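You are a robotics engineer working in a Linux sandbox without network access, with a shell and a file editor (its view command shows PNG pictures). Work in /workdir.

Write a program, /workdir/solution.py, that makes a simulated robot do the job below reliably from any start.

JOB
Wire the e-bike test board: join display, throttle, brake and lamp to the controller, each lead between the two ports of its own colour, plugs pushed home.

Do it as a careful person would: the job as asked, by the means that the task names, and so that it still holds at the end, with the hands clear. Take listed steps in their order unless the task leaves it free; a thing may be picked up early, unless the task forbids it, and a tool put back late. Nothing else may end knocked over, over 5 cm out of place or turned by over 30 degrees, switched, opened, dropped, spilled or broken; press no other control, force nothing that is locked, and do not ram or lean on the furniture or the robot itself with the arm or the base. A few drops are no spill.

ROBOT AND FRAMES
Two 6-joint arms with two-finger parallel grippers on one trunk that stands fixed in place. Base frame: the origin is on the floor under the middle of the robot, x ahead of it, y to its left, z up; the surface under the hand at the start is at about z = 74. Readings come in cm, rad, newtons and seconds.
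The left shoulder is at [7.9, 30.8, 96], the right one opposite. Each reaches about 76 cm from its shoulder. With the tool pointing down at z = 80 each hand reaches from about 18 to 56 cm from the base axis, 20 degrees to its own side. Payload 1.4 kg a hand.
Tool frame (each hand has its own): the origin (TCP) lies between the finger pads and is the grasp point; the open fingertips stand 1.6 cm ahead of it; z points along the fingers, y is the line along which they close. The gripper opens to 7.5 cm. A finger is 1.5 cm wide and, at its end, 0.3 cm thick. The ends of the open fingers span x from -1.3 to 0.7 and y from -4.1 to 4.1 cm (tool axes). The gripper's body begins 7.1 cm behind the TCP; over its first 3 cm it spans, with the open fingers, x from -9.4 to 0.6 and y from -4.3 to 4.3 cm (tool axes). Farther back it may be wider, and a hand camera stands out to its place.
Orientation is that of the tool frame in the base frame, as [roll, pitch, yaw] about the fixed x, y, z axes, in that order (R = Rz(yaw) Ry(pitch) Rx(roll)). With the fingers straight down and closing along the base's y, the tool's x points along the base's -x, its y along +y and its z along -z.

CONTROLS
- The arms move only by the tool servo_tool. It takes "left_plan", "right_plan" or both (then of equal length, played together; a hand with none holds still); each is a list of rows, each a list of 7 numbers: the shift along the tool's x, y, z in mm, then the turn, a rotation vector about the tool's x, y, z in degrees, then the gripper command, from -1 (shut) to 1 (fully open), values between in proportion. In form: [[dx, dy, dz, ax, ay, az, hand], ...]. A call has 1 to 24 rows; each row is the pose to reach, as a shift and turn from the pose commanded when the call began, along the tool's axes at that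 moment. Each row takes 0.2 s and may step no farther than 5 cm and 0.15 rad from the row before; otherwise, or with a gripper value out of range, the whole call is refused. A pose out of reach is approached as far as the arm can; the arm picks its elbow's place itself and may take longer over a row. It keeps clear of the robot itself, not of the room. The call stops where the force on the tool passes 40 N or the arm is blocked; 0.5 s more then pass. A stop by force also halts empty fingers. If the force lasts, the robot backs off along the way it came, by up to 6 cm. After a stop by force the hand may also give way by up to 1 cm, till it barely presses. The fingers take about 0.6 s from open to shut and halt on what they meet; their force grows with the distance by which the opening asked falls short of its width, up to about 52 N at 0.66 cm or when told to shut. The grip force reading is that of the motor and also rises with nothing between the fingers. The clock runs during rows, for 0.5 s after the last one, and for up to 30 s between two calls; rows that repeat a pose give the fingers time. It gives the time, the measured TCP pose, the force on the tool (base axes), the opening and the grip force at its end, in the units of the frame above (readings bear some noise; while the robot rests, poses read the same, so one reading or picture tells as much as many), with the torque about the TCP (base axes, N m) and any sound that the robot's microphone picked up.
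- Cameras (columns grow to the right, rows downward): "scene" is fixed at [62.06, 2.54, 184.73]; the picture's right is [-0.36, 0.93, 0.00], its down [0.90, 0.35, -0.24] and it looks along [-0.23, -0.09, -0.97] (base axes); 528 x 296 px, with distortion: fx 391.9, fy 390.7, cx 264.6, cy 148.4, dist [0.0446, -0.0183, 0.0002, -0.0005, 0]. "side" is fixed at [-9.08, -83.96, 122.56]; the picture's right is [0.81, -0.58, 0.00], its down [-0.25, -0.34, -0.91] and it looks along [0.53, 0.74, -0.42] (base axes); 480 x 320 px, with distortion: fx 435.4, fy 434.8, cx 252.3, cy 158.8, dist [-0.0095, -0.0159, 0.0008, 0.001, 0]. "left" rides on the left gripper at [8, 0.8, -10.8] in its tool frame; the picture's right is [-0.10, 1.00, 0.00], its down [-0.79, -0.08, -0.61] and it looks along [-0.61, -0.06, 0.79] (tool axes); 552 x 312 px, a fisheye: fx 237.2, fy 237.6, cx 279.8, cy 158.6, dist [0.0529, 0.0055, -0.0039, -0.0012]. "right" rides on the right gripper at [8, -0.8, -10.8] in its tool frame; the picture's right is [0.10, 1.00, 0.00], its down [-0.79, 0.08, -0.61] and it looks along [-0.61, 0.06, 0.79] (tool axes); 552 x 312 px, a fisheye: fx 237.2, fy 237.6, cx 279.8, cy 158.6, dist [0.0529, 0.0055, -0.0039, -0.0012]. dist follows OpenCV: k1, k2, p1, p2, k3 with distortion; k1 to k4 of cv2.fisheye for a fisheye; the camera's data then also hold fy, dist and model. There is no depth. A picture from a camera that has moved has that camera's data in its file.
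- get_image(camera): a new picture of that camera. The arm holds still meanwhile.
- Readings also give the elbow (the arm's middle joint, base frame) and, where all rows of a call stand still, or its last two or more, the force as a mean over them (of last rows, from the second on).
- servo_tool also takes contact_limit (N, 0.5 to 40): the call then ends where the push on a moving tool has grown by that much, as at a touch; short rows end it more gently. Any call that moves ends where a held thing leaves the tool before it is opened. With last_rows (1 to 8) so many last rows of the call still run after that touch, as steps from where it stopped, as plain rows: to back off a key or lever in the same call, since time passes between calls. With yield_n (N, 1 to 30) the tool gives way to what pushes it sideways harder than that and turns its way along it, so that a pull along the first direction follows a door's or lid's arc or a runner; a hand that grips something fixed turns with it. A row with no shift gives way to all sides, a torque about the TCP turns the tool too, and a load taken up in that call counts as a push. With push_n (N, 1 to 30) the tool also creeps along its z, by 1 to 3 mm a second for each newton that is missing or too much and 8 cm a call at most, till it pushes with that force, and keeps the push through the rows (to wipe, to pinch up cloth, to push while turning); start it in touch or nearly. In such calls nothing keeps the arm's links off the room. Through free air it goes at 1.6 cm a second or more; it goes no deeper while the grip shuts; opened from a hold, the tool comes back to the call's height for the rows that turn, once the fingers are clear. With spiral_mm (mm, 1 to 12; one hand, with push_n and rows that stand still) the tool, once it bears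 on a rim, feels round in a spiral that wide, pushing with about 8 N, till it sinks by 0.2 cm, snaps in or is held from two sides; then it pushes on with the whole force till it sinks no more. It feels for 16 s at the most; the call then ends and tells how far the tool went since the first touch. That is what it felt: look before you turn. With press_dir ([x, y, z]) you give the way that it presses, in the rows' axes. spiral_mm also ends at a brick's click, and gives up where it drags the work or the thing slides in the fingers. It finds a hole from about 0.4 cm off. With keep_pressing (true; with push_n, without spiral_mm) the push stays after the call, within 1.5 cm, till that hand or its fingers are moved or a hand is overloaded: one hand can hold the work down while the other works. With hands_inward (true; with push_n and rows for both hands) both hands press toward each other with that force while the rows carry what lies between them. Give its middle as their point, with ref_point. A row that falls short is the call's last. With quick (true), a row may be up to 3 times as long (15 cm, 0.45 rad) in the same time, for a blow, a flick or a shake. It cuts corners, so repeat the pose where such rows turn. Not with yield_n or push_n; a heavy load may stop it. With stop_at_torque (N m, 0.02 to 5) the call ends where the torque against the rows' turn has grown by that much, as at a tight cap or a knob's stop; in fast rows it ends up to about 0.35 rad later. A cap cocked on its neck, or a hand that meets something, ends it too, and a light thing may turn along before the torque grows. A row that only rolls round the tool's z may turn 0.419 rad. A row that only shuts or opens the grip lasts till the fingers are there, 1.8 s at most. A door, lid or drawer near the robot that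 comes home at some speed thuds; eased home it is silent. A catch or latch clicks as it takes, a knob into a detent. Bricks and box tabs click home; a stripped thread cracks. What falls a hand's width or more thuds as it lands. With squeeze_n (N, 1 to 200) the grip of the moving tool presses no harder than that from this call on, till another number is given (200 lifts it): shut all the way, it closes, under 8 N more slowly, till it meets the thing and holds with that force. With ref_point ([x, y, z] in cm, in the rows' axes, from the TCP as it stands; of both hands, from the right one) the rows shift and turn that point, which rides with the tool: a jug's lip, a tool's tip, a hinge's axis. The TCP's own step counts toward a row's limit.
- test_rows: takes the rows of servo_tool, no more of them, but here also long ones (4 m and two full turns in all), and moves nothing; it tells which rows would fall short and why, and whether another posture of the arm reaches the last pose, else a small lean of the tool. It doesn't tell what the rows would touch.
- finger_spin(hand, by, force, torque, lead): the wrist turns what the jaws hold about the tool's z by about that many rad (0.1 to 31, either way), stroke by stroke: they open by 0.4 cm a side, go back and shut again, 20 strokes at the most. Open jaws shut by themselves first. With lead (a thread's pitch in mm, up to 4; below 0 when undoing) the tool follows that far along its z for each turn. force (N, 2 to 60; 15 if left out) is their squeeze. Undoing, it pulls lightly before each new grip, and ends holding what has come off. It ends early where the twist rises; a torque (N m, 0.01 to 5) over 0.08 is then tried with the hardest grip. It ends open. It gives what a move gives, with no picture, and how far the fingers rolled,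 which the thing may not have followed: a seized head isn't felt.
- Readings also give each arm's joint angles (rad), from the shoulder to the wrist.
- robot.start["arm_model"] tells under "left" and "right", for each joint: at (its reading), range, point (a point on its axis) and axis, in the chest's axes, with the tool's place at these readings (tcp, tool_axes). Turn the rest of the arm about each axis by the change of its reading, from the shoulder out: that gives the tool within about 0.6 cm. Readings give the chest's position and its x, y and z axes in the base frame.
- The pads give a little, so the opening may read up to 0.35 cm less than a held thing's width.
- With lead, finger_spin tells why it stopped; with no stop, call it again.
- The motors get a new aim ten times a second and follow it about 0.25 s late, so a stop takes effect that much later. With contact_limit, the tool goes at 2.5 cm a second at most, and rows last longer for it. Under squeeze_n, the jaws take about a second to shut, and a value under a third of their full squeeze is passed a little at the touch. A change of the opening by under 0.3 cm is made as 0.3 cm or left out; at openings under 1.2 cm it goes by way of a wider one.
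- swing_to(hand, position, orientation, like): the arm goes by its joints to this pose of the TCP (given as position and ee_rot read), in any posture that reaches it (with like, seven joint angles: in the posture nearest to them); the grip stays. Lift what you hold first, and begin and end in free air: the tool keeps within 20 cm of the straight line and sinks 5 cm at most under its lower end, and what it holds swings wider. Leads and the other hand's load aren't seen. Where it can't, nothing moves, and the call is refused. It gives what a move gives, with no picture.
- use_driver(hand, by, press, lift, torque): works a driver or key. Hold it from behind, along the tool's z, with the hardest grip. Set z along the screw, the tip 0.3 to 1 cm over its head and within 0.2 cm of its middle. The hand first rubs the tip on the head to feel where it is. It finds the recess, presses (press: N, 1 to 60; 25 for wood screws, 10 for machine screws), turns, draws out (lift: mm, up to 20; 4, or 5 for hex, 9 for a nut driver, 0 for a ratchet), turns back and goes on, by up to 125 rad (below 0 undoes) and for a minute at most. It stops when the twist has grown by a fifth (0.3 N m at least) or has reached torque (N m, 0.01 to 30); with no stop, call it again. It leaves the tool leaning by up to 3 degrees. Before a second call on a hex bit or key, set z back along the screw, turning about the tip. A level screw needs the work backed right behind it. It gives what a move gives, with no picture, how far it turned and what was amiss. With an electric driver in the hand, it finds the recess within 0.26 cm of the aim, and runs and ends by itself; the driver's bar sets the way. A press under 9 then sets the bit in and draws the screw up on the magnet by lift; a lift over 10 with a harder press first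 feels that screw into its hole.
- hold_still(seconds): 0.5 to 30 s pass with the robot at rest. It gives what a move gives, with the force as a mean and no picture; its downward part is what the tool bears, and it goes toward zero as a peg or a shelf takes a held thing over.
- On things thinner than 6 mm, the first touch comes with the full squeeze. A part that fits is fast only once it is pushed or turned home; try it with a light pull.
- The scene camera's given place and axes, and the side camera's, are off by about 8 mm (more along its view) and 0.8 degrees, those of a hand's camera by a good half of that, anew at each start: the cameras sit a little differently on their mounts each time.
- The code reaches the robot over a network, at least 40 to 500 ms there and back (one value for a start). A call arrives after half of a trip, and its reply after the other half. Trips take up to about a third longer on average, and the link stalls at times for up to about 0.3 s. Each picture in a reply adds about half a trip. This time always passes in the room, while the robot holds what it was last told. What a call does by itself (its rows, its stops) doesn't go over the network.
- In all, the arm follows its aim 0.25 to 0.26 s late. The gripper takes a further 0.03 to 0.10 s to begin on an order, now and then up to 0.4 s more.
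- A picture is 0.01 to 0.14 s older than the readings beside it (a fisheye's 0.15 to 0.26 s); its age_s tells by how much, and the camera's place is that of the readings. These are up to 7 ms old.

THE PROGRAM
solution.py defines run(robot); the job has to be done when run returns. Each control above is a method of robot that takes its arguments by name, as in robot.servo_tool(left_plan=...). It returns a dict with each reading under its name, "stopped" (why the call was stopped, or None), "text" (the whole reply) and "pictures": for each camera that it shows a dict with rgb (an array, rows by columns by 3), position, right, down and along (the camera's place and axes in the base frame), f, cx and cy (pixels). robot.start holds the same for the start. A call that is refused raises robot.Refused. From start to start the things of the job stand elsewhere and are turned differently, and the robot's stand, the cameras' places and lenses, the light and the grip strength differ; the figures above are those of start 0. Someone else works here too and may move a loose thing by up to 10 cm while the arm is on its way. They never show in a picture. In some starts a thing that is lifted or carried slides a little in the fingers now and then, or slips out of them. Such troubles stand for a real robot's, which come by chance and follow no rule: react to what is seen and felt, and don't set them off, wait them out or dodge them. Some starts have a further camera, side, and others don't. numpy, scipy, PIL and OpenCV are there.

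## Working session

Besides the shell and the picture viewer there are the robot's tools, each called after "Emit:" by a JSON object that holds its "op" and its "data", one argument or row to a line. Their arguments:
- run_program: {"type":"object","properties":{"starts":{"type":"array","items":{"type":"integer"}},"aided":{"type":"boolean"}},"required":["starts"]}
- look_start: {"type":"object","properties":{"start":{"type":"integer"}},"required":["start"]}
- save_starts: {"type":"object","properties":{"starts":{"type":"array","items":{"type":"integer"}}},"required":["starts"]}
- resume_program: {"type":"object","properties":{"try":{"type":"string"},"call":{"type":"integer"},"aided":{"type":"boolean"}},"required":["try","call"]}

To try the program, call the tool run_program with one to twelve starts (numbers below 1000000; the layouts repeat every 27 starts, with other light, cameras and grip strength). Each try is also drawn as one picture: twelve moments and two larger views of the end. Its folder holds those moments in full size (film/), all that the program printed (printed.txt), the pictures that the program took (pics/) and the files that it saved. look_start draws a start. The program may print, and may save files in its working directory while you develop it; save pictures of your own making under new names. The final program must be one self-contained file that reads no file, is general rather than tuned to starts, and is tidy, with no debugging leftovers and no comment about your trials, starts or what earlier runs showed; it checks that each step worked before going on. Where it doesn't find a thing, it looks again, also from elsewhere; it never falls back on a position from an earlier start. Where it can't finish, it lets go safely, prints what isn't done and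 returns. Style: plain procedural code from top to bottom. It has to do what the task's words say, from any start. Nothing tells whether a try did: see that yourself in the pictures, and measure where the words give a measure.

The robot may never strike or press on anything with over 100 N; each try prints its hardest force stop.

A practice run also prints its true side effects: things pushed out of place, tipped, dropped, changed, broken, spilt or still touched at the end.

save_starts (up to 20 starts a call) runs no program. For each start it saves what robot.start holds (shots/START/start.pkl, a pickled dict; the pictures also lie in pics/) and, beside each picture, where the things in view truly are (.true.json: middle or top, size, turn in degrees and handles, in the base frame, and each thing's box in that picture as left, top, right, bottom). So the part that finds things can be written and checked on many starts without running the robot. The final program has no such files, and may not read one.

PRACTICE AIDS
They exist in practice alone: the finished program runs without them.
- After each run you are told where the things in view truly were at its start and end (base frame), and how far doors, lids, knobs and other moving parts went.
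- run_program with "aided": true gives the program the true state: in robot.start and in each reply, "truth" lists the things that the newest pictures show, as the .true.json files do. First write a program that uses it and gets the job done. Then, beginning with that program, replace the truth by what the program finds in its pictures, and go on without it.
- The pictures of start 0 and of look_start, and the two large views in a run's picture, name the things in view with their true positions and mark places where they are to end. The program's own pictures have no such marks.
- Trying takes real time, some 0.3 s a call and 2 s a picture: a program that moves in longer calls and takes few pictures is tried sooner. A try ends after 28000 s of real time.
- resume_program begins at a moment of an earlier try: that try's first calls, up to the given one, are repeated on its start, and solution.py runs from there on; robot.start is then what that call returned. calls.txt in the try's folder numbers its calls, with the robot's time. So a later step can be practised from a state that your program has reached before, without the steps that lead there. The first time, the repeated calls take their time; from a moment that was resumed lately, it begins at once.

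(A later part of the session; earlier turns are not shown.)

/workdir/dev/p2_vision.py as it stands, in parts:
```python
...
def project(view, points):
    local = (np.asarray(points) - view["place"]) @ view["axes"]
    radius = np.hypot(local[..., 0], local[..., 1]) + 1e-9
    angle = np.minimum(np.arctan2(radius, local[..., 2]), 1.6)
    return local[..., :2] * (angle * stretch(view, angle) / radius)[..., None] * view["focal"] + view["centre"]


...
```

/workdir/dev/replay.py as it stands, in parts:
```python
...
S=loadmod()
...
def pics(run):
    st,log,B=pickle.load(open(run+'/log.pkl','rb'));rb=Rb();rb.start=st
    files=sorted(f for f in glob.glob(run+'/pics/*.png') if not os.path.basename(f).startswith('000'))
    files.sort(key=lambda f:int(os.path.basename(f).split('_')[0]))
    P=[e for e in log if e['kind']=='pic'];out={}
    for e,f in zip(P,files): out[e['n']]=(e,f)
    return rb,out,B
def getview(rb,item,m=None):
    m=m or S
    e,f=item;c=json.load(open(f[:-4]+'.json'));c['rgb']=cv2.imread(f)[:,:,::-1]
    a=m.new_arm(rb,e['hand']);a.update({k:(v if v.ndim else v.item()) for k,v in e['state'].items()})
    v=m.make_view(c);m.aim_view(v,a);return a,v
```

```bash
cd /workdir; ls; ls dev runs; wc -l dev/*.py; cat dev/p1_core.py
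```

```text
dev
pics
runs
shots
solution.py
start0
v
dev:
ba.pkl
ba.py
blob.py
e2.py
fitviews.py
j.py
kin.py
model.py
mont.py
p1_core.py
p2_vision.py
p3_exp.py
reach.py
reach2.py
replay.py
showv.py
tips.py
tips2.py
tri.py
vis.py

runs:
003_start0
004_start12
004_start3
004_start7
005_start12
   72 dev/ba.py
   14 dev/blob.py
   89 dev/e2.py
   54 dev/fitviews.py
   22 dev/j.py
   25 dev/kin.py
   29 dev/model.py
   18 dev/mont.py
  238 dev/p1_core.py
  365 dev/p2_vision.py
   73 dev/p3_exp.py
    9 dev/reach.py
   27 dev/reach2.py
   20 dev/replay.py
    8 dev/showv.py
    9 dev/tips.py
   20 dev/tips2.py
   25 dev/tri.py
   42 dev/vis.py
 1159 total
"""Wire the e-bike test board: every lead goes between the two ports of its own colour.

The hand cameras do all the measuring.  The coloured ports are the landmarks from which each arm learns
where its hand truly is; plugs are found by fitting their outline.  Lengths are in cm, angles in rad unless
a name says otherwise.  Most poses are in the board frame: origin in the middle of the board's top, x toward
the ports, y to the left, z up.
"""
import cv2
import numpy as np
from scipy.ndimage import map_coordinates
from scipy.spatial.transform import Rotation

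X, Y, Z = np.eye(3)

# ---- the board and its parts
BOARD_TOP = 75.2
BOARD_HALF = np.array([16.5, 45.0])
FACE_X = 8.55
PORT_RADIUS = 1.3
PORT_COLOURS = ["blue", "red", "blue", "red", "yellow", "green", "yellow", "green"]
PORTS = np.array([[FACE_X, y, 3.0] for y in (-34.6, -22.6, -11.13, -3.71, 3.71, 11.13, 22.6, 34.6)])
LEADS = [("display", "green"), ("throttle", "yellow"), ("brake", "red"), ("lamp", "blue")]

# ---- a plug, along its axis from the middle of its coloured body
BODY_HALF = 1.5
BODY_RADII = [0.75, 0.72, 0.65, 0.64, 0.66, 0.72, 0.75]
PLUG_RADIUS = 0.75
PIN_END = 2.5
SLEEVE_END = -2.7

# ---- the robot
JOINTS = [0, 1, 3, 4, 5, 6]
STIFFNESS = np.array([80.0, 80.0, 80.0, 35.0, 10.0, 10.0])      # N m per rad
FRICTION_LAG = np.radians([[0.55, 1.1, 0.55, 1.1, 0.85, 0.8], [-0.55, -1.25, -1.0, -1.05, -0.8, -0.85]])
FULL_GAP = 7.5
FINGERTIP = np.array([0.0, 0.0, 1.6])

# Errors that each arm learns: board x, y, z, turn; joint zeros; hand shift and turn; a passing shift and turn.
BOARD, ZEROS, OFFSET, PASSING = slice(0, 4), slice(4, 10), slice(10, 16), slice(16, 22)
SPREAD = np.r_[20, 20, 0.4, 0.3, [0.015] * 3, [0.025] * 3, [0.4] * 3, [0.015] * 3, [0.1] * 3, [0.005] * 3]

CHROMA = {"red": (1, -0.5, -0.5), "yellow": (0.5, 0.5, -1), "green": (-0.7, 1, -0.3), "blue": (-0.6, -0.4, 1)}
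ANGLES = np.linspace(0, 2 * np.pi, 32, endpoint=False)
RING = np.stack([0 * ANGLES, np.cos(ANGLES), np.sin(ANGLES)], 1)
#dev{
import pickle, time
np.set_printoptions(precision=2, suppress=True, linewidth=200)
DEV = dict(log=[], n=0, truth=None, file=None, t=0)
def note(*a):
    if DEV['file'] is None: DEV['file'] = open('notes.txt', 'w')
    print('[%d %.0f]' % (DEV['n'], DEV['t']), *a, file=DEV['file'], flush=True)
def record(kind, arm, r, **k):
    DEV['n'] += 1
    DEV['t'] = r.get('time_s', DEV['t'])
    if r.get('truth'): DEV['truth'] = r['truth']
    DEV['log'].append(dict(kind=kind, n=DEV['n'], hand=arm['name'], r={a: b for a, b in r.items() if a != 'pictures'}, **k))
def truth_plugs(arm, colour):
    tr = DEV['truth']
    if not tr: return ''
    tr = tr['things'] if isinstance(tr, dict) else tr
    if 'B' not in DEV: return ''
    B, RB = DEV['B']
    return 'TRUE ' + ' '.join(str(RB.T @ (np.array(t['centre']) - B)) + '%s/%s' % (t.get('yaw'), t.get('tilt')) for t in tr if t['name'] == colour + ' plug')
#dev}


# ======================================================================== geometry

def unit(v):
    return v / np.linalg.norm(v, axis=-1, keepdims=True)


def turn(vector):
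    """Rotation matrix of a rotation vector."""
    return cv2.Rodrigues(np.asarray(vector, float))[0]


def turn_vector(matrix):
    return Rotation.from_matrix(matrix).as_rotvec()


def attitude(heading_deg, tilt_deg):
    """Hand facing a heading, its fingers tilted forward from straight down."""
    return turn(Z * np.radians(heading_deg)) @ turn(-Y * np.radians(tilt_deg)) @ np.diag([-1.0, 1.0, -1.0])


def heading_of(axis):
    return np.degrees(np.arctan2(axis[1], axis[0]))


def along(heading_deg):
    return turn(Z * np.radians(heading_deg)) @ X


def across(axis):
    """Two unit vectors square to an axis and to each other."""
    first = unit(np.cross(Y if abs(axis[1]) < 0.8 else X, axis))
    return first, np.cross(axis, first)


def refine(residuals, size, prior, rounds=6):
    """Robust Gauss-Newton from zero.  Residuals are in standard deviations; prior is an information matrix."""
    x = np.zeros(size)
    for _ in range(rounds):
        r = residuals(x)
        slopes = np.stack([(residuals(x + 1e-4 * step) - r) / 1e-4 for step in np.eye(size)], 1)
        weights = 1 / (1 + (r / max(1.0, 2 * np.median(np.abs(r)))) ** 2)
        information = slopes.T @ (slopes * weights[:, None]) + prior
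        x = x - np.linalg.solve(information, slopes.T @ (weights * r) + prior @ x)
    return x, information, residuals(x)


# ======================================================================== arms

def new_arm(robot, name):
    model = robot.start["arm_model"][name]
    chest = np.array(robot.start["chest position"])
    arm = {
        "robot": robot, "name": name, "side": 1 if name == "left" else -1,
        "zero": np.array(model["at"])[JOINTS], "limits": np.array(model["range"])[JOINTS].T,
        "points": np.array(model["point"])[JOINTS] + chest, "axes": unit(np.array(model["axis"])[JOINTS]),
        "tcp": model["tcp"] + chest, "tool": Rotation.from_matrix(np.array(model["tool_axes"]).T).as_matrix(),
        "joints": np.array(model["at"])[JOINTS], "aim": np.array(model["at"])[JOINTS],
        "lag": FRICTION_LAG.copy(), "opening": FULL_GAP, "gap": FULL_GAP, "reply": robot.start,
        "errors": np.zeros(22), "covariance": np.diag(SPREAD ** 2), "last_look": np.array(model["at"])[JOINTS],
    }
    picture = robot.start["pictures"][name]
    place, axes, _ = chain(arm, arm["joints"])
    camera_axes = Rotation.from_matrix(np.array([picture["right"], picture["down"], picture["along"]]).T)
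    arm["camera_place"] = axes.T @ (picture["position"] - place)
    arm["camera_axes"] = axes.T @ camera_axes.as_matrix()
    return arm


def chain(arm, joints):
    """TCP place, tool axes and Jacobian in the base frame, for an arm without errors."""
    axes, shift, points, pivots = np.eye(3), np.zeros(3), [], []
    for point, pivot, angle in zip(arm["points"], arm["axes"], joints - arm["zero"]):
        points.append(axes @ point + shift)
        pivots.append(axes @ pivot)
        step = turn(pivot * angle)
        shift = shift + axes @ (point - step @ point)
        axes = axes @ step
    place, pivots = axes @ arm["tcp"] + shift, np.array(pivots)
    return place, axes @ arm["tool"], np.vstack([np.cross(pivots, place - np.array(points)).T, pivots.T])


def hand_pose(arm, joints=None, errors=None):
    """True place and axes of the hand in the board frame."""
    joints = arm["joints"] if joints is None else joints
    errors = arm["errors"] if errors is None else errors
    place, axes, _ = chain(arm, joints + errors[ZEROS])
    offset, board = errors[OFFSET] + errors[PASSING], turn(Z * errors[3])
    return board.T @ (place + axes @ offset[:3] - errors[:3]), board.T @ axes @ turn(offset[3:])


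def joints_for(arm, place, axes, joints):
    """Joint readings that bring the hand nearest to a pose in the board frame, and what is left over."""
    errors = arm["errors"]
    offset, board = errors[OFFSET] + errors[PASSING], turn(Z * errors[3])
    axes = board @ axes @ turn(-offset[3:])
    place = board @ place + errors[:3] - axes @ offset[:3]
    scale = np.array([1, 1, 1, 20, 20, 20.0])
    low, high = arm["limits"][0] + 0.03, arm["limits"][1] - 0.03
    low[2] = 0.3
    for _ in range(30):
        reached, turned, jacobian = chain(arm, joints + errors[ZEROS])
        miss = np.r_[place - reached, turn_vector(axes @ turned.T)] * scale
        if np.linalg.norm(miss) < 0.003:
            break
        jacobian = jacobian * scale[:, None]
        step = np.linalg.solve(jacobian.T @ jacobian + 0.5 * np.eye(6), jacobian.T @ miss)
        joints = np.clip(joints + step * min(1, 0.3 / np.abs(step).max()), low, high)
    return joints, np.linalg.norm(miss)


def send(arm, aims):
    """Play a list of joint aims as servo rows.  Returns whether all of them were played."""
    poses, last = [], arm["aim"]
    for aim in aims:
        (place, axes, _), (next_place, next_axes, _) = chain(arm, last), chain(arm, aim)
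        size = max(np.linalg.norm(next_place - place) / 4.2, np.linalg.norm(turn_vector(axes.T @ next_axes)) / 0.125)
        parts = int(size) + 1
        poses += [last + (aim - last) * (k + 1) / parts for k in range(parts)]
        last = aim
    name, grip = arm["name"], float(np.clip(2 * arm["opening"] / FULL_GAP - 1, -1, 1))
    for first in range(0, len(poses), 24):
        start, start_axes, _ = chain(arm, arm["aim"])
        rows = []
        for aim in poses[first:first + 24]:
            place, axes, _ = chain(arm, aim)
            row = np.r_[start_axes.T @ (place - start) * 10, np.degrees(turn_vector(start_axes.T @ axes)), grip]
            rows.append(row.tolist())
        reply = arm["robot"].servo_tool(**{name + "_plan": rows})
        take_readings(arm, reply)
        record('move', arm, reply, aim=aim)  #dev
        if reply["stopped"]:
            note('STOPPED', reply['stopped'], reply['text'])  #dev
            arm["aim"] = arm["joints"].copy()
            return False
        arm["aim"] = aim
    return True


def take_readings(arm, reply):
    arm["reply"] = reply
    arm["joints"] = np.array(reply[arm["name"] + "_joint angles"])[JOINTS]
    arm["gap"] = reply[arm["name"] + "_finger_gap"]


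def move(arm, *poses, step=3.0, learn=True):
    """Go through poses (place, axes) in straight lines.

    Friction makes every joint stop short of its aim, so each is aimed ahead by its lag in the way that it
    turns.  At the end the aims go back to the middle of that play, where nothing creeps.
    """
    joints, aims, way = arm["joints"], [], np.zeros(6)
    place, axes = hand_pose(arm)
    for next_place, next_axes in poses:
        swing = turn_vector(next_axes @ axes.T)
        parts = int(max(np.linalg.norm(next_place - place) / step, np.linalg.norm(swing) / 0.1)) + 1
        for share in np.arange(1, parts + 1) / parts:
            target, _ = joints_for(arm, place + (next_place - place) * share, turn(swing * share) @ axes, joints)
            way = np.where(np.abs(target - joints) > 0.0012, np.sign(target - joints), way)
            joints = target
            aims.append(joints + np.where(way == 0, arm["lag"].mean(0), np.where(way > 0, *arm["lag"])))
        place, axes = next_place, next_axes
    if not send(arm, aims + [aims[-1]] * 2 + [joints + arm["lag"].mean(0)]):
        return False
    if learn:
        short = np.clip(joints - arm["joints"], -0.01, 0.01)
        arm["lag"] += 0.5 * short * np.array([way > 0, way < 0])
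    return True


def set_opening(arm, opening):
    arm["opening"] = opening
    return send(arm, [arm["aim"]] * 4)
```

```bash
cd /workdir; cat dev/p2_vision.py
```

```text
# ======================================================================== pictures

def make_view(picture):
    """A picture with its colours balanced on the grey things in it, and a mask for each lead colour."""
    rgb = picture["rgb"].astype(np.float32)
    top = rgb.max(2)
    grey = (top > 70) & (top < 245) & (top - rgb.min(2) < 0.3 * top)
    grey[len(grey) // 2:] = False
    if grey.sum() > 500:
        rgb = rgb * (140 / np.median(rgb[grey], axis=0))
    hue, saturation, value = cv2.split(cv2.cvtColor(cv2.GaussianBlur(rgb, (0, 0), 0.5), cv2.COLOR_RGB2HSV))
    strong = saturation * value
    masks = {
        "red": ((hue < 14) | (hue > 335)) & (saturation > 0.45) & (strong > 35),
        "yellow": (hue > 36) & (hue < 64) & (saturation > 0.42) & (strong > 45),
        "green": (hue > 100) & (hue < 175) & (saturation > 0.35) & (strong > 22),
        "blue": (hue > 205) & (hue < 255) & (saturation > 0.35) & (strong > 32),
    }
    return {"rgb": rgb, "value": value, "masks": masks, "focal": np.array([picture["f"], picture["fy"]]),
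            "centre": np.array([picture["cx"], picture["cy"]]), "dist": np.array(picture["dist"][:4])}


def aim_view(view, arm, errors=None):
    """Put the camera's pose in the board frame into a view."""
    view["hand"] = place, axes = hand_pose(arm, errors=errors)
    view["place"], view["axes"] = place + axes @ arm["camera_place"], axes @ arm["camera_axes"]


def snapshot(arm):
    reply = arm["robot"].get_image(camera=arm["name"])
    view = make_view(reply["pictures"][arm["name"]])
    aim_view(view, arm)
    record('pic', arm, reply, state={k: np.copy(arm[k]) for k in ('joints', 'errors', 'covariance', 'camera_place', 'camera_axes', 'last_look', 'gap')})  #dev
    return view


def stretch(view, angle):
    """Fisheye distortion factor at an angle off the camera's axis."""
    return np.polyval(np.r_[view["dist"][::-1], 1], angle * angle)


def project(view, points):
    local = (np.asarray(points) - view["place"]) @ view["axes"]
    radius = np.hypot(local[..., 0], local[..., 1]) + 1e-9
    angle = np.minimum(np.arctan2(radius, local[..., 2]), 1.6)
    return local[..., :2] * (angle * stretch(view, angle) / radius)[..., None] * view["focal"] + view["centre"]


def rays(view, pixels):
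    flat = (np.asarray(pixels, float) - view["centre"]) / view["focal"]
    radius = np.linalg.norm(flat, axis=-1) + 1e-9
    angle = radius
    for _ in range(8):
        angle = radius / stretch(view, angle)
    return np.concatenate([flat * (np.sin(angle) / radius)[..., None], np.cos(angle)[..., None]], -1) @ view["axes"].T


def at_height(view, pixels, height):
    ray = rays(view, pixels)
    return view["place"] + ray * ((height - view["place"][2]) / np.minimum(ray[..., 2], -1e-3))[..., None]


def in_picture(view, pixel, border):
    return np.all((pixel > border) & (pixel < np.array(view["value"].shape[::-1]) - border), axis=-1)


def sample(image, pixels):
    return map_coordinates(np.asarray(image, np.float32), [pixels[..., 1], pixels[..., 0]], order=1)


def sharpen_edges(view, colour, pixels, normals):
    """How far along each outward normal the colour falls off, to a fraction of a pixel."""
    steps = np.arange(-3, 3.1, 0.5)
    chroma = sample(view["rgb"] @ np.float32(CHROMA[colour]), pixels[:, None] + steps[:, None] * normals[:, None])
    fall = chroma[:, :-2] - chroma[:, 2:]
    weights = np.maximum(fall - 0.4 * fall.max(1, keepdims=True), 0) + 1e-9
    return weights @ steps[1:-1] / weights.sum(1)


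def behind_fingers(view, gap, points, margin=0.15):
    """Which points the hand's own fingers may hide."""
    place, axes = view["hand"]
    camera = axes.T @ (view["place"] - place)
    toward = (points - view["place"]) @ axes
    hidden = np.zeros(len(points), bool)
    for depth in (0.3, -0.3):
        share = (depth - camera[0]) / np.minimum(toward[:, 0], -1e-6)
        _, y, z = (camera + share[:, None] * toward).T
        back, out = FINGERTIP[2] - z, np.abs(y) - gap / 2
        hidden |= (share < 1) & (back > -margin) & (out > -margin) & (out < 0.3 + margin + 0.5 * back)
    return hidden


def plug_distance(origin, directions, centre, axis):
    """For each ray: its angular distance outside a plug's body, and the nearest point's place on the axis."""
    reach = directions @ (centre - origin)
    points = origin - centre + (reach[:, None] + np.linspace(-2, 2, 41))[..., None] * directions[:, None]
    station = points @ axis
    radius = np.sqrt(np.maximum((points * points).sum(-1) - station ** 2, 0))
    rounding = 0.15
    side = radius - np.interp(station, np.linspace(-BODY_HALF, BODY_HALF, 7), BODY_RADII) + rounding
    end = np.abs(station) - BODY_HALF + rounding
    distance = np.hypot(np.maximum(side, 0), np.maximum(end, 0)) + np.minimum(np.maximum(side, end), 0) - rounding
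    nearest = np.arange(len(directions)), distance.argmin(1)
    return distance[nearest] / np.abs(reach), station[nearest]


def seated_plug(port):
    return PORTS[port] - X * BODY_HALF, X


# ======================================================================== where the hand is

def measure_fingertips(arm, view):
    """Correct the camera's place on the hand from the two open fingertips.  Needs a light background."""
    place, axes = view["hand"]
    tips = []
    for side in (-1, 1):
        column, row = project(view, place + axes @ (FINGERTIP + Y * side * arm["gap"] / 2)).astype(int)
        left, top = column - 35, row - 30
        window = view["value"][top:top + 65, left:left + 70]
        light, dark = np.median(window[:12]), np.percentile(window[-10:], 15)
        if light < 95 or dark > 0.6 * light:
            return False
        fine = cv2.resize(window, None, fx=4, fy=4, interpolation=cv2.INTER_LINEAR) < (light + dark) / 2
        coloured = np.any([mask[top:top + 65, left:left + 70] for mask in view["masks"].values()], axis=0)
        fine &= ~np.kron(coloured, np.ones((4, 4), bool))
        _, labels = cv2.connectedComponents(cv2.morphologyEx(np.uint8(fine), cv2.MORPH_OPEN, np.ones((5, 5))))
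        finger = labels == np.bincount(labels[-1][labels[-1] > 0], minlength=1).argmax()
        apex = finger.any(1).argmax()
        if not 12 < apex < 200 or not 12 < finger[apex + 40].sum() < 60:
            return False
        inner = [np.flatnonzero(line)[-1 if side < 0 else 0] - side / 2 for line in finger[apex + 16:apex + 44]]
        tips.append([left + (np.median(inner) - 1.5) / 4, top + (apex - 2) / 4])
    first, second = rays(view, tips) @ axes
    ranges, miss = np.linalg.lstsq(np.c_[-first, second], Y * arm["gap"], rcond=None)[:2]
    camera = FINGERTIP - (ranges[0] * first + ranges[1] * second) / 2
    note('tips', np.array(tips).ravel(), camera, np.sqrt(miss))  #dev
    if miss[0] > 0.3 ** 2 or np.linalg.norm(camera - arm["camera_place"]) > 3.5:
        return False
    arm["camera_place"] = camera
    return True


def update_errors(arm, view, residuals):
    """Fit the arm's errors to residuals of the view.  Returns the fit's covariance and the residuals left."""
    start = arm["errors"]

    def moved(change):
        aim_view(view, arm, start + change)
        return residuals()

    change, information, left = refine(moved, len(start), np.linalg.inv(arm["covariance"]), rounds=4)
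    return start + change, np.linalg.inv(information), left


def find_board(arm, view):
    """First fix on the board: match round coloured spots on a dark ground with the row of ports."""
    spots = []
    for colour, mask in view["masks"].items():
        for outline in cv2.findContours(np.uint8(mask), cv2.RETR_EXTERNAL, cv2.CHAIN_APPROX_NONE)[0]:
            if len(outline) < 12:
                continue
            pixel, size, _ = cv2.fitEllipse(outline)
            around = sample(view["value"], pixel + RING[:, 1:] * (0.5 * max(size) + 2.5))
            if cv2.contourArea(outline) > 0.68 * size[0] * size[1] > 15 and np.median(around) < 85:
                spots.append((colour, np.array(pixel), at_height(view, pixel, BOARD_TOP + PORTS[0, 2])))
    pairs = [(spot, port) for spot in spots for port in range(8) if PORT_COLOURS[port] == spot[0]]
    best, best_score, board = [], 0, None
    for low, low_port in pairs:
        for high, high_port in pairs:
            span, true_span = high[2] - low[2], PORTS[high_port, 1] - PORTS[low_port, 1]
            if true_span < 10 or span[1] <= 0 or abs(np.linalg.norm(span) / true_span - 1) > 0.3:
                continue
            angle = np.arctan2(-span[0], span[1])
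            expected = low[2] + np.outer(PORTS[:, 1] - PORTS[low_port, 1], span / true_span)
            misses = [np.linalg.norm(spot[2] - expected[port]) for spot, port in pairs]
            score = sum(max(0, 1 - (miss / 2.5) ** 2) for miss in misses)
            if score > best_score:
                best, best_score = [pair for pair, miss in zip(pairs, misses) if miss < 2.5], score
                board = np.r_[(low[2] - turn(Z * angle) @ PORTS[low_port])[:2], BOARD_TOP, angle]
    if len(best) < 5:
        return False
    before = arm["errors"]
    arm["errors"] = np.r_[board, before[4:]]
    pixels, ports = np.array([spot[1] for spot, _ in best]), PORTS[[port for _, port in best]]
    errors, _, left = update_errors(arm, view, lambda: (project(view, ports) - pixels).ravel())
    note('board', len(spots), len(best), errors[:4], np.abs(left).max())  #dev
    arm["errors"] = errors if np.median(np.abs(left)) < 1.5 else before
    return arm["errors"] is errors


def port_rim(view, port, gap, plugs, search):
    """Rim pixels of one port near where it is expected, with their normals and places; None if not seen."""
    centre, colour = PORTS[port], PORT_COLOURS[port]
    middle = project(view, centre)
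    if unit(centre - view["place"])[0] < 0.3 or not in_picture(view, middle, 10):
        return None
    rim = centre + RING * PORT_RADIUS
    seen = ~behind_fingers(view, gap, rim)
    for plug in plugs:
        seen &= plug_distance(view["place"], unit(rim - view["place"]), *plug)[0] * view["focal"][0] > 2.5
    if seen.sum() < 9:
        return None
    edge = project(view, rim)
    tangents = np.roll(edge, -1, 0) - np.roll(edge, 1, 0)
    normals = unit(np.stack([tangents[:, 1], -tangents[:, 0]], 1))
    normals *= np.sign(((edge - middle) * normals).sum(1))[:, None]
    rim, edge, normals = rim[seen], edge[seen], normals[seen]
    shifts = np.mgrid[-search:search + 1, -search:search + 1].reshape(2, -1).T
    mask = view["masks"][colour]
    inside, outside = edge - 1.8 * normals + shifts[:, None], edge + 2.4 * normals + shifts[:, None]
    fits = sample(mask, inside) * (1 - sample(mask, outside)) * (sample(view["value"], outside) < 110)
    scores = fits.mean(1)
    if scores.max() < 0.55:
        return None
    weights = np.maximum(scores - scores.max() + 0.08, 0)
    edge = edge + weights @ shifts / weights.sum()
    offsets = sharpen_edges(view, colour, edge, normals)
    good = (fits[scores.argmax()] > 0.4) & (np.abs(offsets) < 1.7)
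    if good.sum() < 8:
        return None
    return (edge + offsets[:, None] * normals)[good], normals[good], rim[good]


def locate_hand(arm, view, plugs, held=None):
    """Improve the arm's errors from the ports in a view.  Returns how many ports it went by."""
    keep = np.ones(22)
    keep[PASSING] = np.exp(-0.05 - np.linalg.norm(arm["joints"] - arm["last_look"]) / 0.6)
    arm["errors"] = arm["errors"] * keep
    arm["covariance"] = arm["covariance"] * np.outer(keep, keep) + np.diag(SPREAD ** 2 * (1 - keep ** 2))
    arm["last_look"] = arm["joints"]
    aim_view(view, arm)
    result, count = None, 0
    for search in (7, 2):
        in_hand = [(view["hand"][0] + view["hand"][1] @ held[0], view["hand"][1] @ held[1])] if held else []
        found = [port_rim(view, port, arm["gap"], plugs + in_hand, search) for port in range(8)]
        found = [rim for rim in found if rim]
        if not found:
            break
        pixels, normals, points = (np.concatenate(part) for part in zip(*found))
        errors, covariance, left = update_errors(
            arm, view, lambda: ((project(view, points) - pixels) * normals).sum(1) / 0.7)
        if np.median(np.abs(left)) < 1:
            result, count = (errors, covariance), len(found)
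    before = hand_pose(arm)  #dev
    if result:
        arm["errors"], arm["covariance"] = result
    aim_view(view, arm)
    note('locate', count, 'shift', view['hand'][0] - before[0], np.degrees(turn_vector(view['hand'][1] @ before[1].T)), 'res %.2f' % np.median(np.abs(left)) if count else '')  #dev
    return count


# ======================================================================== finding plugs

def plug_outline(view, centre, axis, start, end, radius):
    """Convex outline in the picture of a round piece of a plug."""
    first, second = across(axis)
    circle = radius * (np.outer(RING[::2, 1], first) + np.outer(RING[::2, 2], second))
    points = np.vstack([centre + axis * start + circle, centre + axis * end + circle])
    return cv2.convexHull(np.float32(project(view, points)))[:, 0]


def match_plug(view, colour, near):
    """Best match of a lying plug close to a place: score, centre and axis."""
    pixel = project(view, near)
    scale = view["focal"][0] / np.linalg.norm(near - view["place"])
    half, slack = int(4.2 * scale) + 1, int(1.3 * scale) + 1
    corner = np.round(pixel).astype(int) - half
    size = (2 * (half + slack) + 1,) * 2
    coloured = cv2.getRectSubPix(np.float32(view["masks"][colour]), size, tuple(np.float64(corner + half)))
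    value = cv2.getRectSubPix(view["value"], size, tuple(np.float64(corner + half)))
    dark = np.clip((85 - value) / 35, 0, 1) * (1 - coloured)
    best = (-1, None, None)
    for heading in range(0, 360, 10):
        axis = along(heading)
        parts = [(1, -BODY_HALF, BODY_HALF, 0.68), (2, SLEEVE_END, -BODY_HALF, 0.3), (3, -3.7, SLEEVE_END, 0.2)]
        if axis @ (near - view["place"]) < 0:
            parts.reverse()
        labels = np.zeros((2 * half + 1,) * 2, np.uint8)
        for label, start, end, radius in [(4, -BODY_HALF - 0.5, BODY_HALF + 0.5, 1.2)] + parts:
            outline = plug_outline(view, near, axis, start, end, radius) - corner
            cv2.fillConvexPoly(labels, np.int32(outline * 16), label, shift=4)
        body, sleeve, cord, around = (np.float32((labels == k) / max(1, (labels == k).sum())) for k in (1, 2, 3, 4))
        scores = (cv2.matchTemplate(coloured, body - around + 0.15 * cord - 0.15 * sleeve, cv2.TM_CCORR)
                  + cv2.matchTemplate(np.float32(dark), 0.3 * sleeve, cv2.TM_CCORR))
        _, score, _, where = cv2.minMaxLoc(scores)
        if score > best[0]:
            best = (score, at_height(view, pixel + np.array(where) - slack, near[2]), axis)
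    return best


def fit_plug(view, colour, centre, axis, spread, usable=None):
    """Fit a plug's outline to the edges of its colour.

    spread holds how far it may shift along three axes and lean along the last two; usable picks edge points
    by their rays and their stations on the axis.  Returns centre, axis and the number of points that fit.
    """
    mask, origin, focal = view["masks"][colour], view["place"], view["focal"][0]
    outlines = cv2.findContours(np.uint8(mask), cv2.RETR_LIST, cv2.CHAIN_APPROX_NONE)[0]
    pixels = np.vstack([outline[:, 0] for outline in outlines] + [np.zeros((0, 2), int)])
    reach = 3.2 * focal / np.linalg.norm(centre - origin)
    pixels = pixels[np.linalg.norm(pixels - project(view, centre), axis=1) < reach]
    down, right = np.gradient(cv2.GaussianBlur(np.float32(mask), (0, 0), 1.3))
    normals = -np.stack([right[pixels[:, 1], pixels[:, 0]], down[pixels[:, 1], pixels[:, 0]]], 1)
    clear = np.linalg.norm(normals, axis=1) > 0.1
    if clear.sum() < 12:
        return centre, axis, 0
    pixels, normals = pixels[clear], unit(normals[clear])
    pixels = pixels + (0.5 + sharpen_edges(view, colour, pixels + 0.5 * normals, normals))[:, None] * normals
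    directions, outward = rays(view, pixels), rays(view, pixels + normals)
    frame, shift_spread, lean_spread = spread
    prior = np.diag(1 / np.r_[shift_spread, lean_spread] ** 2)
    x, fitting = np.zeros(5), 0

    def pose(x):
        return centre + frame @ x[:3], unit(axis + frame[:, 1:] @ x[3:])

    for gate in (6, 3, 2):
        distance, station = plug_distance(origin, directions, *pose(x))
        rise = (plug_distance(origin, outward, *pose(x))[0] - distance) * focal
        chosen = (np.abs(distance) * focal < gate) & (rise > 0.75)
        if usable:
            chosen &= usable(directions, station)
        if chosen.sum() < 12:
            return centre, axis, 0
        x, _, left = refine(lambda x: plug_distance(origin, directions[chosen], *pose(x))[0] * focal / 0.6, 5, prior, 8)
        fitting = int((np.abs(left) < 1.3).sum())
    return (*pose(x), fitting)


def plug_frame(axis):
    side = unit(np.cross(Z, axis))
    return np.stack([axis, side, np.cross(axis, side)], 1)


def lying_plugs(view, colour, seated):
    """Loose plugs of a colour on the board, the clearest first, as (centre, axis)."""
    thickness = cv2.distanceTransform(np.uint8(view["masks"][colour]), cv2.DIST_L2, 5)
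    rows, columns = np.nonzero((thickness > 2) & (thickness >= cv2.dilate(thickness, np.ones((5, 5)))))
    pixels = np.stack([columns, rows], 1)
    places = at_height(view, pixels, PLUG_RADIUS)
    radii = thickness[rows, columns] * np.linalg.norm(places - view["place"], axis=1) / view["focal"][0]
    likely = (radii > 0.36) & (radii < 1.3) & (places[:, 0] < FACE_X + 1) & np.all(np.abs(places[:, :2]) < BOARD_HALF + 8, 1)
    for plug in seated:
        likely &= plug_distance(view["place"], rays(view, pixels), *plug)[0] > 0
    tried, found = [], []
    for near in places[likely][np.argsort(-radii[likely])]:
        if len(tried) == 8 or any(np.linalg.norm(near - other) < 1.3 for other in tried):
            continue
        tried.append(near)
        score, centre, axis = match_plug(view, colour, near)
        note('  cand', near, 'score %.2f' % score, centre, '%.0f' % heading_of(axis))  #dev
        if score > 0.65:
            found.append((score, centre, axis))
    plugs = []
    for _, centre, axis in sorted(found, key=lambda match: -match[0]):
        if all(np.linalg.norm(centre - other) > 1.4 for other, _ in plugs):
            centre, axis, count = fit_plug(view, colour, centre, axis, (plug_frame(axis), [1, 1, 0.15], [0.3, 0.05]))
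            note('  fit', centre, '%.1f' % heading_of(axis), '%.2f' % axis[2], count)  #dev
            if count:
                plugs.append((centre, axis))
    return plugs
```

```bash
cd /workdir; cat dev/p3_exp.py; cat dev/replay.py; cat dev/mont.py
```

```text
def run(robot):
    tr = robot.start['truth']; tr = tr['things'] if isinstance(tr, dict) else tr
    pl = np.array([t['centre'] for t in tr if 'plug' in t['name']])
    d = pl[pl[:, 1] > pl[:, 1].mean()].mean(0) - pl[pl[:, 1] < pl[:, 1].mean()].mean(0); RB = turn(Z * np.arctan2(-d[0], d[1]))
    DEV['B'] = (pl.mean(0) * [1, 1, 0] - RB @ [.75, 0, -75.2], RB); note(DEV['B'][0])
    try: main(robot)
    finally: pickle.dump((robot.start, DEV['log'], DEV.get('B')), open('log.pkl', 'wb'))

def main(robot):
    L, R = arms = [new_arm(robot, n) for n in ('left', 'right')]
    for a in arms: move(a, (np.array([25, a['side'] * 38, 97.]), attitude(0, 10)))
    for a in arms:
        s = a['side']
        move(a, (np.array([27, s * 20, 88.]), attitude(0, 5)))
        note(measure_fingertips(a, snapshot(a)))
        move(a, (np.array([31, s * 16, 88.]), attitude(0, 32)))
        v = snapshot(a); note(find_board(a, v)); locate_hand(a, v, [])
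        move(a, (np.array([0, s * 17, 7.]), attitude(0, 38))); locate_hand(a, snapshot(a), [])
        move(a, (np.array([-9, s * 30, 16.]), attitude(0, 18))); v = snapshot(a); locate_hand(a, v, [])
        for c in CHROMA: lying_plugs(v, c, [])
    a = L; colour = 'green'; port = 5; TILT = 38
    v = snapshot(a); locate_hand(a, v, [])
    c, ax = max(lying_plugs(v, colour, []), key=lambda p: p[0][0])
    G = np.array([0.0, 0, 0.85]) 
    def grasp(c, ax, up):
        Rg = attitude(heading_of(ax), TILT)
        return c + Z * up - Rg @ G, Rg
    a['opening'] = 3.2
    move(a, grasp(c, ax, 10), grasp(c, ax, 4))
    for up in (1.5, 0):
        v = snapshot(a); locate_hand(a, v, [])
        c, ax = min(lying_plugs(v, colour, []), key=lambda p: np.linalg.norm(p[0] - c)); note(truth_plugs(a, colour))
        move(a, grasp(c, ax, up), step=1.5, learn=up > 0)
    v = snapshot(a); p, Rh = hand_pose(a); note('at grasp', Rh.T @ (c - p), 'tip z', (p + Rh @ FINGERTIP)[2])
    held = (Rh.T @ (c - p), Rh.T @ ax)
    set_opening(a, 0); note('gap', a['gap'], a['reply']['left_finger_force'])
    def inhand(held, front=True):
        v = snapshot(a); n = locate_hand(a, v, [], held); p, Rh = v['hand']
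        c, ax = p + Rh @ held[0], Rh @ held[1]; side = Rh[:, 1]
        def usable(D, st):
            y = (v['place'] - p + D * (D @ (c - v['place']))[:, None] + D * st[:, None]) @ side
            return (st < -0.9) | (front & (np.abs(y) < 0.5))
        c, ax, n = fit_plug(v, colour, c, ax, (np.stack([ax, side, np.cross(ax, side)], 1), [.4, .3, .4], [.03, .15 if front else .01]), usable)
        held = (Rh.T @ (c - p), Rh.T @ ax); note('held', held[0], held[1], n, 'plug', c, ax, 'tip', c + ax * PIN_END, truth_plugs(a, colour))
        return held
    held = (held[0] * [1, 0, 1], unit(held[1] * [1, 0, 1]))
    held = inhand(held)
    p, Rh = hand_pose(a)
    def at(held, tip):
        R0 = attitude(0, TILT); a0 = R0 @ held[1]; Rr = turn(np.cross(a0, X)) @ R0
        return tip - Rr @ (held[0] + held[1] * PIN_END), Rr
    move(a, (p + [-2, 0, 4], Rh), at(held, PORTS[port] + [-6, 8, 2.5]), at(held, PORTS[port] + [-3, 0, 2.2]), step=2)
    held = inhand(held)
    move(R, (np.array([-6, -14, 12.]), attitude(40, 20)), (np.array([3.5, 1, 6.]), attitude(75, 25))); snapshot(R)
    for d in (2, 0.6, 0.6, 0.6):
        move(a, at(held, PORTS[port] - X * d), step=1); held = inhand(held, False)
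    snapshot(R)
    q0 = a['joints'].copy()
    for depth, F in [(0, 0), (.3, 0), (.6, 0), (1, 0), (1, 5), (1, 10), (1, 15), (1, 20), (1, 25), (1, 30), (1,0)]:
        p, Rr = at(held, PORTS[port] + X * depth); q, _ = joints_for(a, p, Rr, q0)
        pp, RR, J = chain(a, q); f = turn(Z * a['errors'][3]) @ X * F; lever = RR @ (held[0] + held[1] * PIN_END)
        tau = J.T @ np.r_[f, np.cross(lever, f)] / 100
        send(a, [q + np.where(q > q0, *a['lag']) + tau / STIFFNESS] * 3)
        p, Rh = hand_pose(a)
        note('push', depth, F, 'tip', p + Rh @ (held[0] + held[1] * PIN_END) - PORTS[port], Rh @ held[1], a['reply']['left_force'], a['reply']['left_torque'], [l for l in a['reply']['text'].split('\n') if not l.startswith(('left', 'right', 'chest', 'time'))])
        inhand(held, False); snapshot(R)
    send(a, [a['joints'] + a['lag'].mean(0)] * 2)
    set_opening(a, 3.0); p, Rh = hand_pose(a)
    move(a, (p + [-2, 0, 5], Rh), step=1.5); snapshot(a); snapshot(R); note(truth_plugs(a, colour))
    move(R, (np.array([-6, -14, 12.]), attitude(40, 20)), (np.array([-9, -30, 16.]), attitude(0, 18)))
    move(a, (np.array([-9, 25, 16.]), attitude(0, 18))); v = snapshot(a); locate_hand(a, v, [seated_plug(5)]); lying_plugs(v, colour, [seated_plug(5)]); note(truth_plugs(a, colour))
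import sys,os,json,glob,pickle,importlib.util,cv2,numpy as np
def loadmod():
    import types
    src=open('/workdir/dev/p1_core.py').read()+open('/workdir/dev/p2_vision.py').read()
    if os.path.exists('/workdir/dev/p3_job.py'): src+=open('/workdir/dev/p3_job.py').read()
    m=types.ModuleType('S');exec(compile(src,'S','exec'),m.__dict__);m.DEV['file']=sys.stdout;return m
S=loadmod()
class Rb: pass
def pics(run):
    st,log,B=pickle.load(open(run+'/log.pkl','rb'));rb=Rb();rb.start=st
    files=sorted(f for f in glob.glob(run+'/pics/*.png') if not os.path.basename(f).startswith('000'))
    files.sort(key=lambda f:int(os.path.basename(f).split('_')[0]))
    P=[e for e in log if e['kind']=='pic'];out={}
    for e,f in zip(P,files): out[e['n']]=(e,f)
    return rb,out,B
def getview(rb,item,m=None):
    m=m or S
    e,f=item;c=json.load(open(f[:-4]+'.json'));c['rgb']=cv2.imread(f)[:,:,::-1]
    a=m.new_arm(rb,e['hand']);a.update({k:(v if v.ndim else v.item()) for k,v in e['state'].items()})
    v=m.make_view(c);m.aim_view(v,a);return a,v
import sys,cv2,numpy as np
def mont(files,out,cols=2,s=1.5,crop=None):
    ims=[]
    for f in files:
        im=cv2.imread(f) if isinstance(f,str) else f
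        if crop: im=im[crop[1]:crop[3],crop[0]:crop[2]]
        im=cv2.resize(im,None,fx=s,fy=s,interpolation=cv2.INTER_CUBIC)
        if isinstance(f,str): cv2.putText(im,f.split('/')[-1][:-4],(5,16),0,0.5,(0,255,255),1)
        ims.append(im)
    H=max(i.shape[0] for i in ims);W=max(i.shape[1] for i in ims)
    rows=(len(ims)+cols-1)//cols
    M=np.zeros((H*rows,W*cols,3),np.uint8)
    for k,im in enumerate(ims): M[H*(k//cols):H*(k//cols)+im.shape[0],W*(k%cols):W*(k%cols)+im.shape[1]]=im
    cv2.imwrite(out,M)
if __name__=='__main__':
    import argparse
    a=argparse.ArgumentParser();a.add_argument('out');a.add_argument('files',nargs='+');a.add_argument('-c',type=int,default=2);a.add_argument('-s',type=float,default=1.5);a.add_argument('--crop',type=int,nargs=4)
    a=a.parse_args(); mont(a.files,a.out,a.c,a.s,a.crop)
```

```bash
cd /workdir; cat runs/005_start12/notes.txt; ls runs/005_start12/pics; python3 dev/mont.py v/a.png runs/005_start12/pics/005_left.png -c 1 -s 2.5
```

```text
[0 0] [38.9  -0.25 75.2 ]
[4 9] False
[6 12] board 10 8 [37.3  -0.29 75.32 -0.04] 0.25639648674265914
[6 12] True
[6 12] locate 8 shift [-0.09 -0.02 -0.18] [ 0.07 -0.69  0.05] res 0.17
[8 14] locate 7 shift [ 0.21 -0.27  0.06] [-0.19  0.14  0.03] res 0.19
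[10 17] locate 8 shift [-0.23 -0.02 -0.16] [-0.01  0.1  -0.07] res 0.26
000_left.json
000_left.png
000_right.json
000_right.png
000_scene.json
000_scene.png
000_side.json
000_side.png
005_left.json
005_left.png
008_left.json
008_left.png
010_left.json
010_left.png
013_left.json
013_left.png
```

View /workdir/v/a.png

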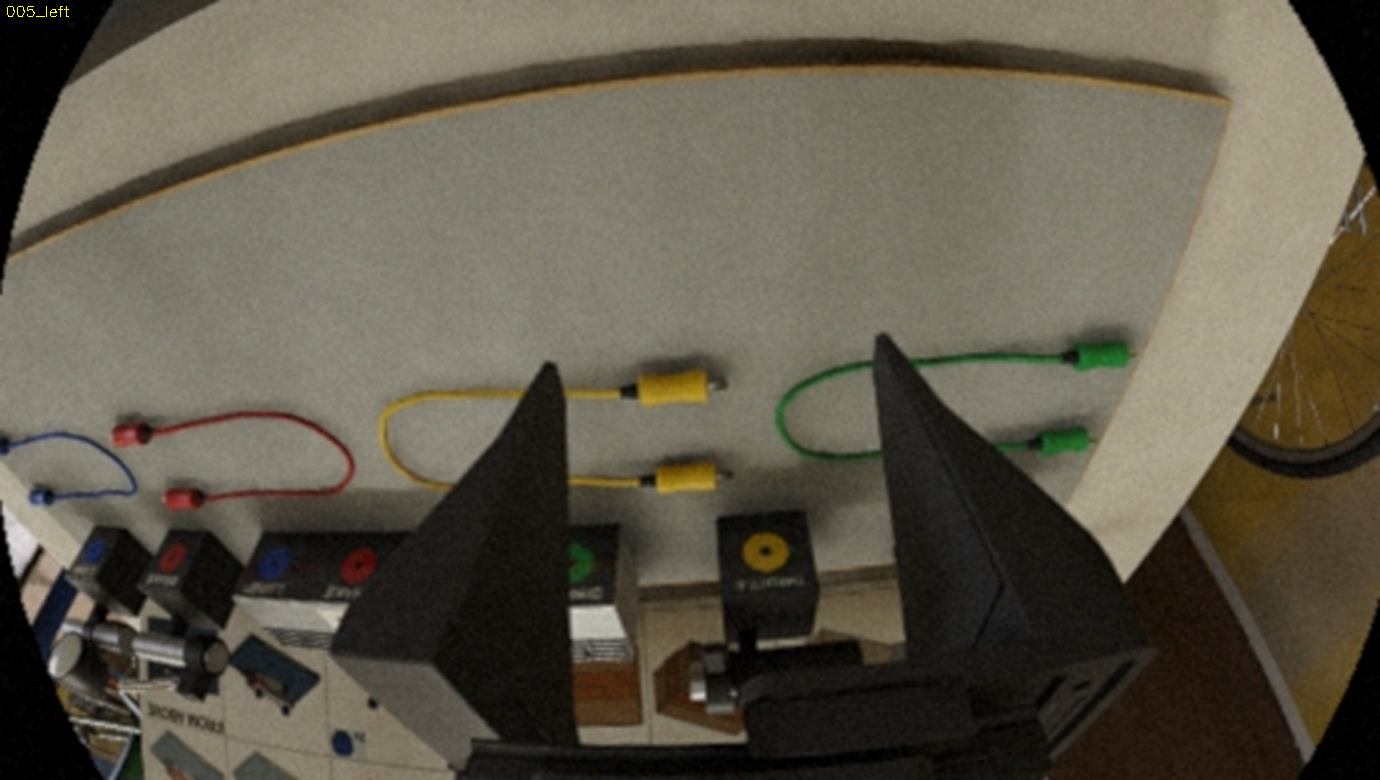

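```bash
cd /workdir/dev; cat > /tmp/t.py <<'E'
import sys; sys.path.insert(0,'/workdir/dev')
from replay import *
rb,P,B=pics('/workdir/runs/005_start12');a,v=getview(rb,P[4])
place,axes=v['hand']
ims=[]
for side in(-1,1):
    column,row=S.project(v,place+axes@(S.FINGERTIP+S.Y*side*a['gap']/2)).astype(int)
    left,top=column-35,row-30
    w=v['value'][top:top+65,left:left+70]
    light,dark=np.median(w[:12]),np.percentile(w[-10:],15)
    print(column,row,light,dark)
    fine=cv2.resize(w,None,fx=4,fy=4)<(light+dark)/2
    col=np.any([m[top:top+65,left:left+70] for m in v['masks'].values()],axis=0)
    fine&=~np.kron(col,np.ones((4,4),bool))
    _,labels=cv2.connectedComponents(cv2.morphologyEx(np.uint8(fine),cv2.MORPH_OPEN,np.ones((5,5))))
    finger=labels==np.bincount(labels[-1][labels[-1]>0],minlength=1).argmax()
    apex=finger.any(1).argmax();print(apex,finger[apex+40].sum())
    ims+= [cv2.resize(w,None,fx=4,fy=4).astype('uint8'),np.uint8(finger)*255]
cv2.imwrite('/workdir/v/a.png',np.hstack(ims))
E
python3 /tmp/t.py
```

```text
222 144 145.09636 26.997839
123 58
340 135 132.50253 39.26161
113 60
```

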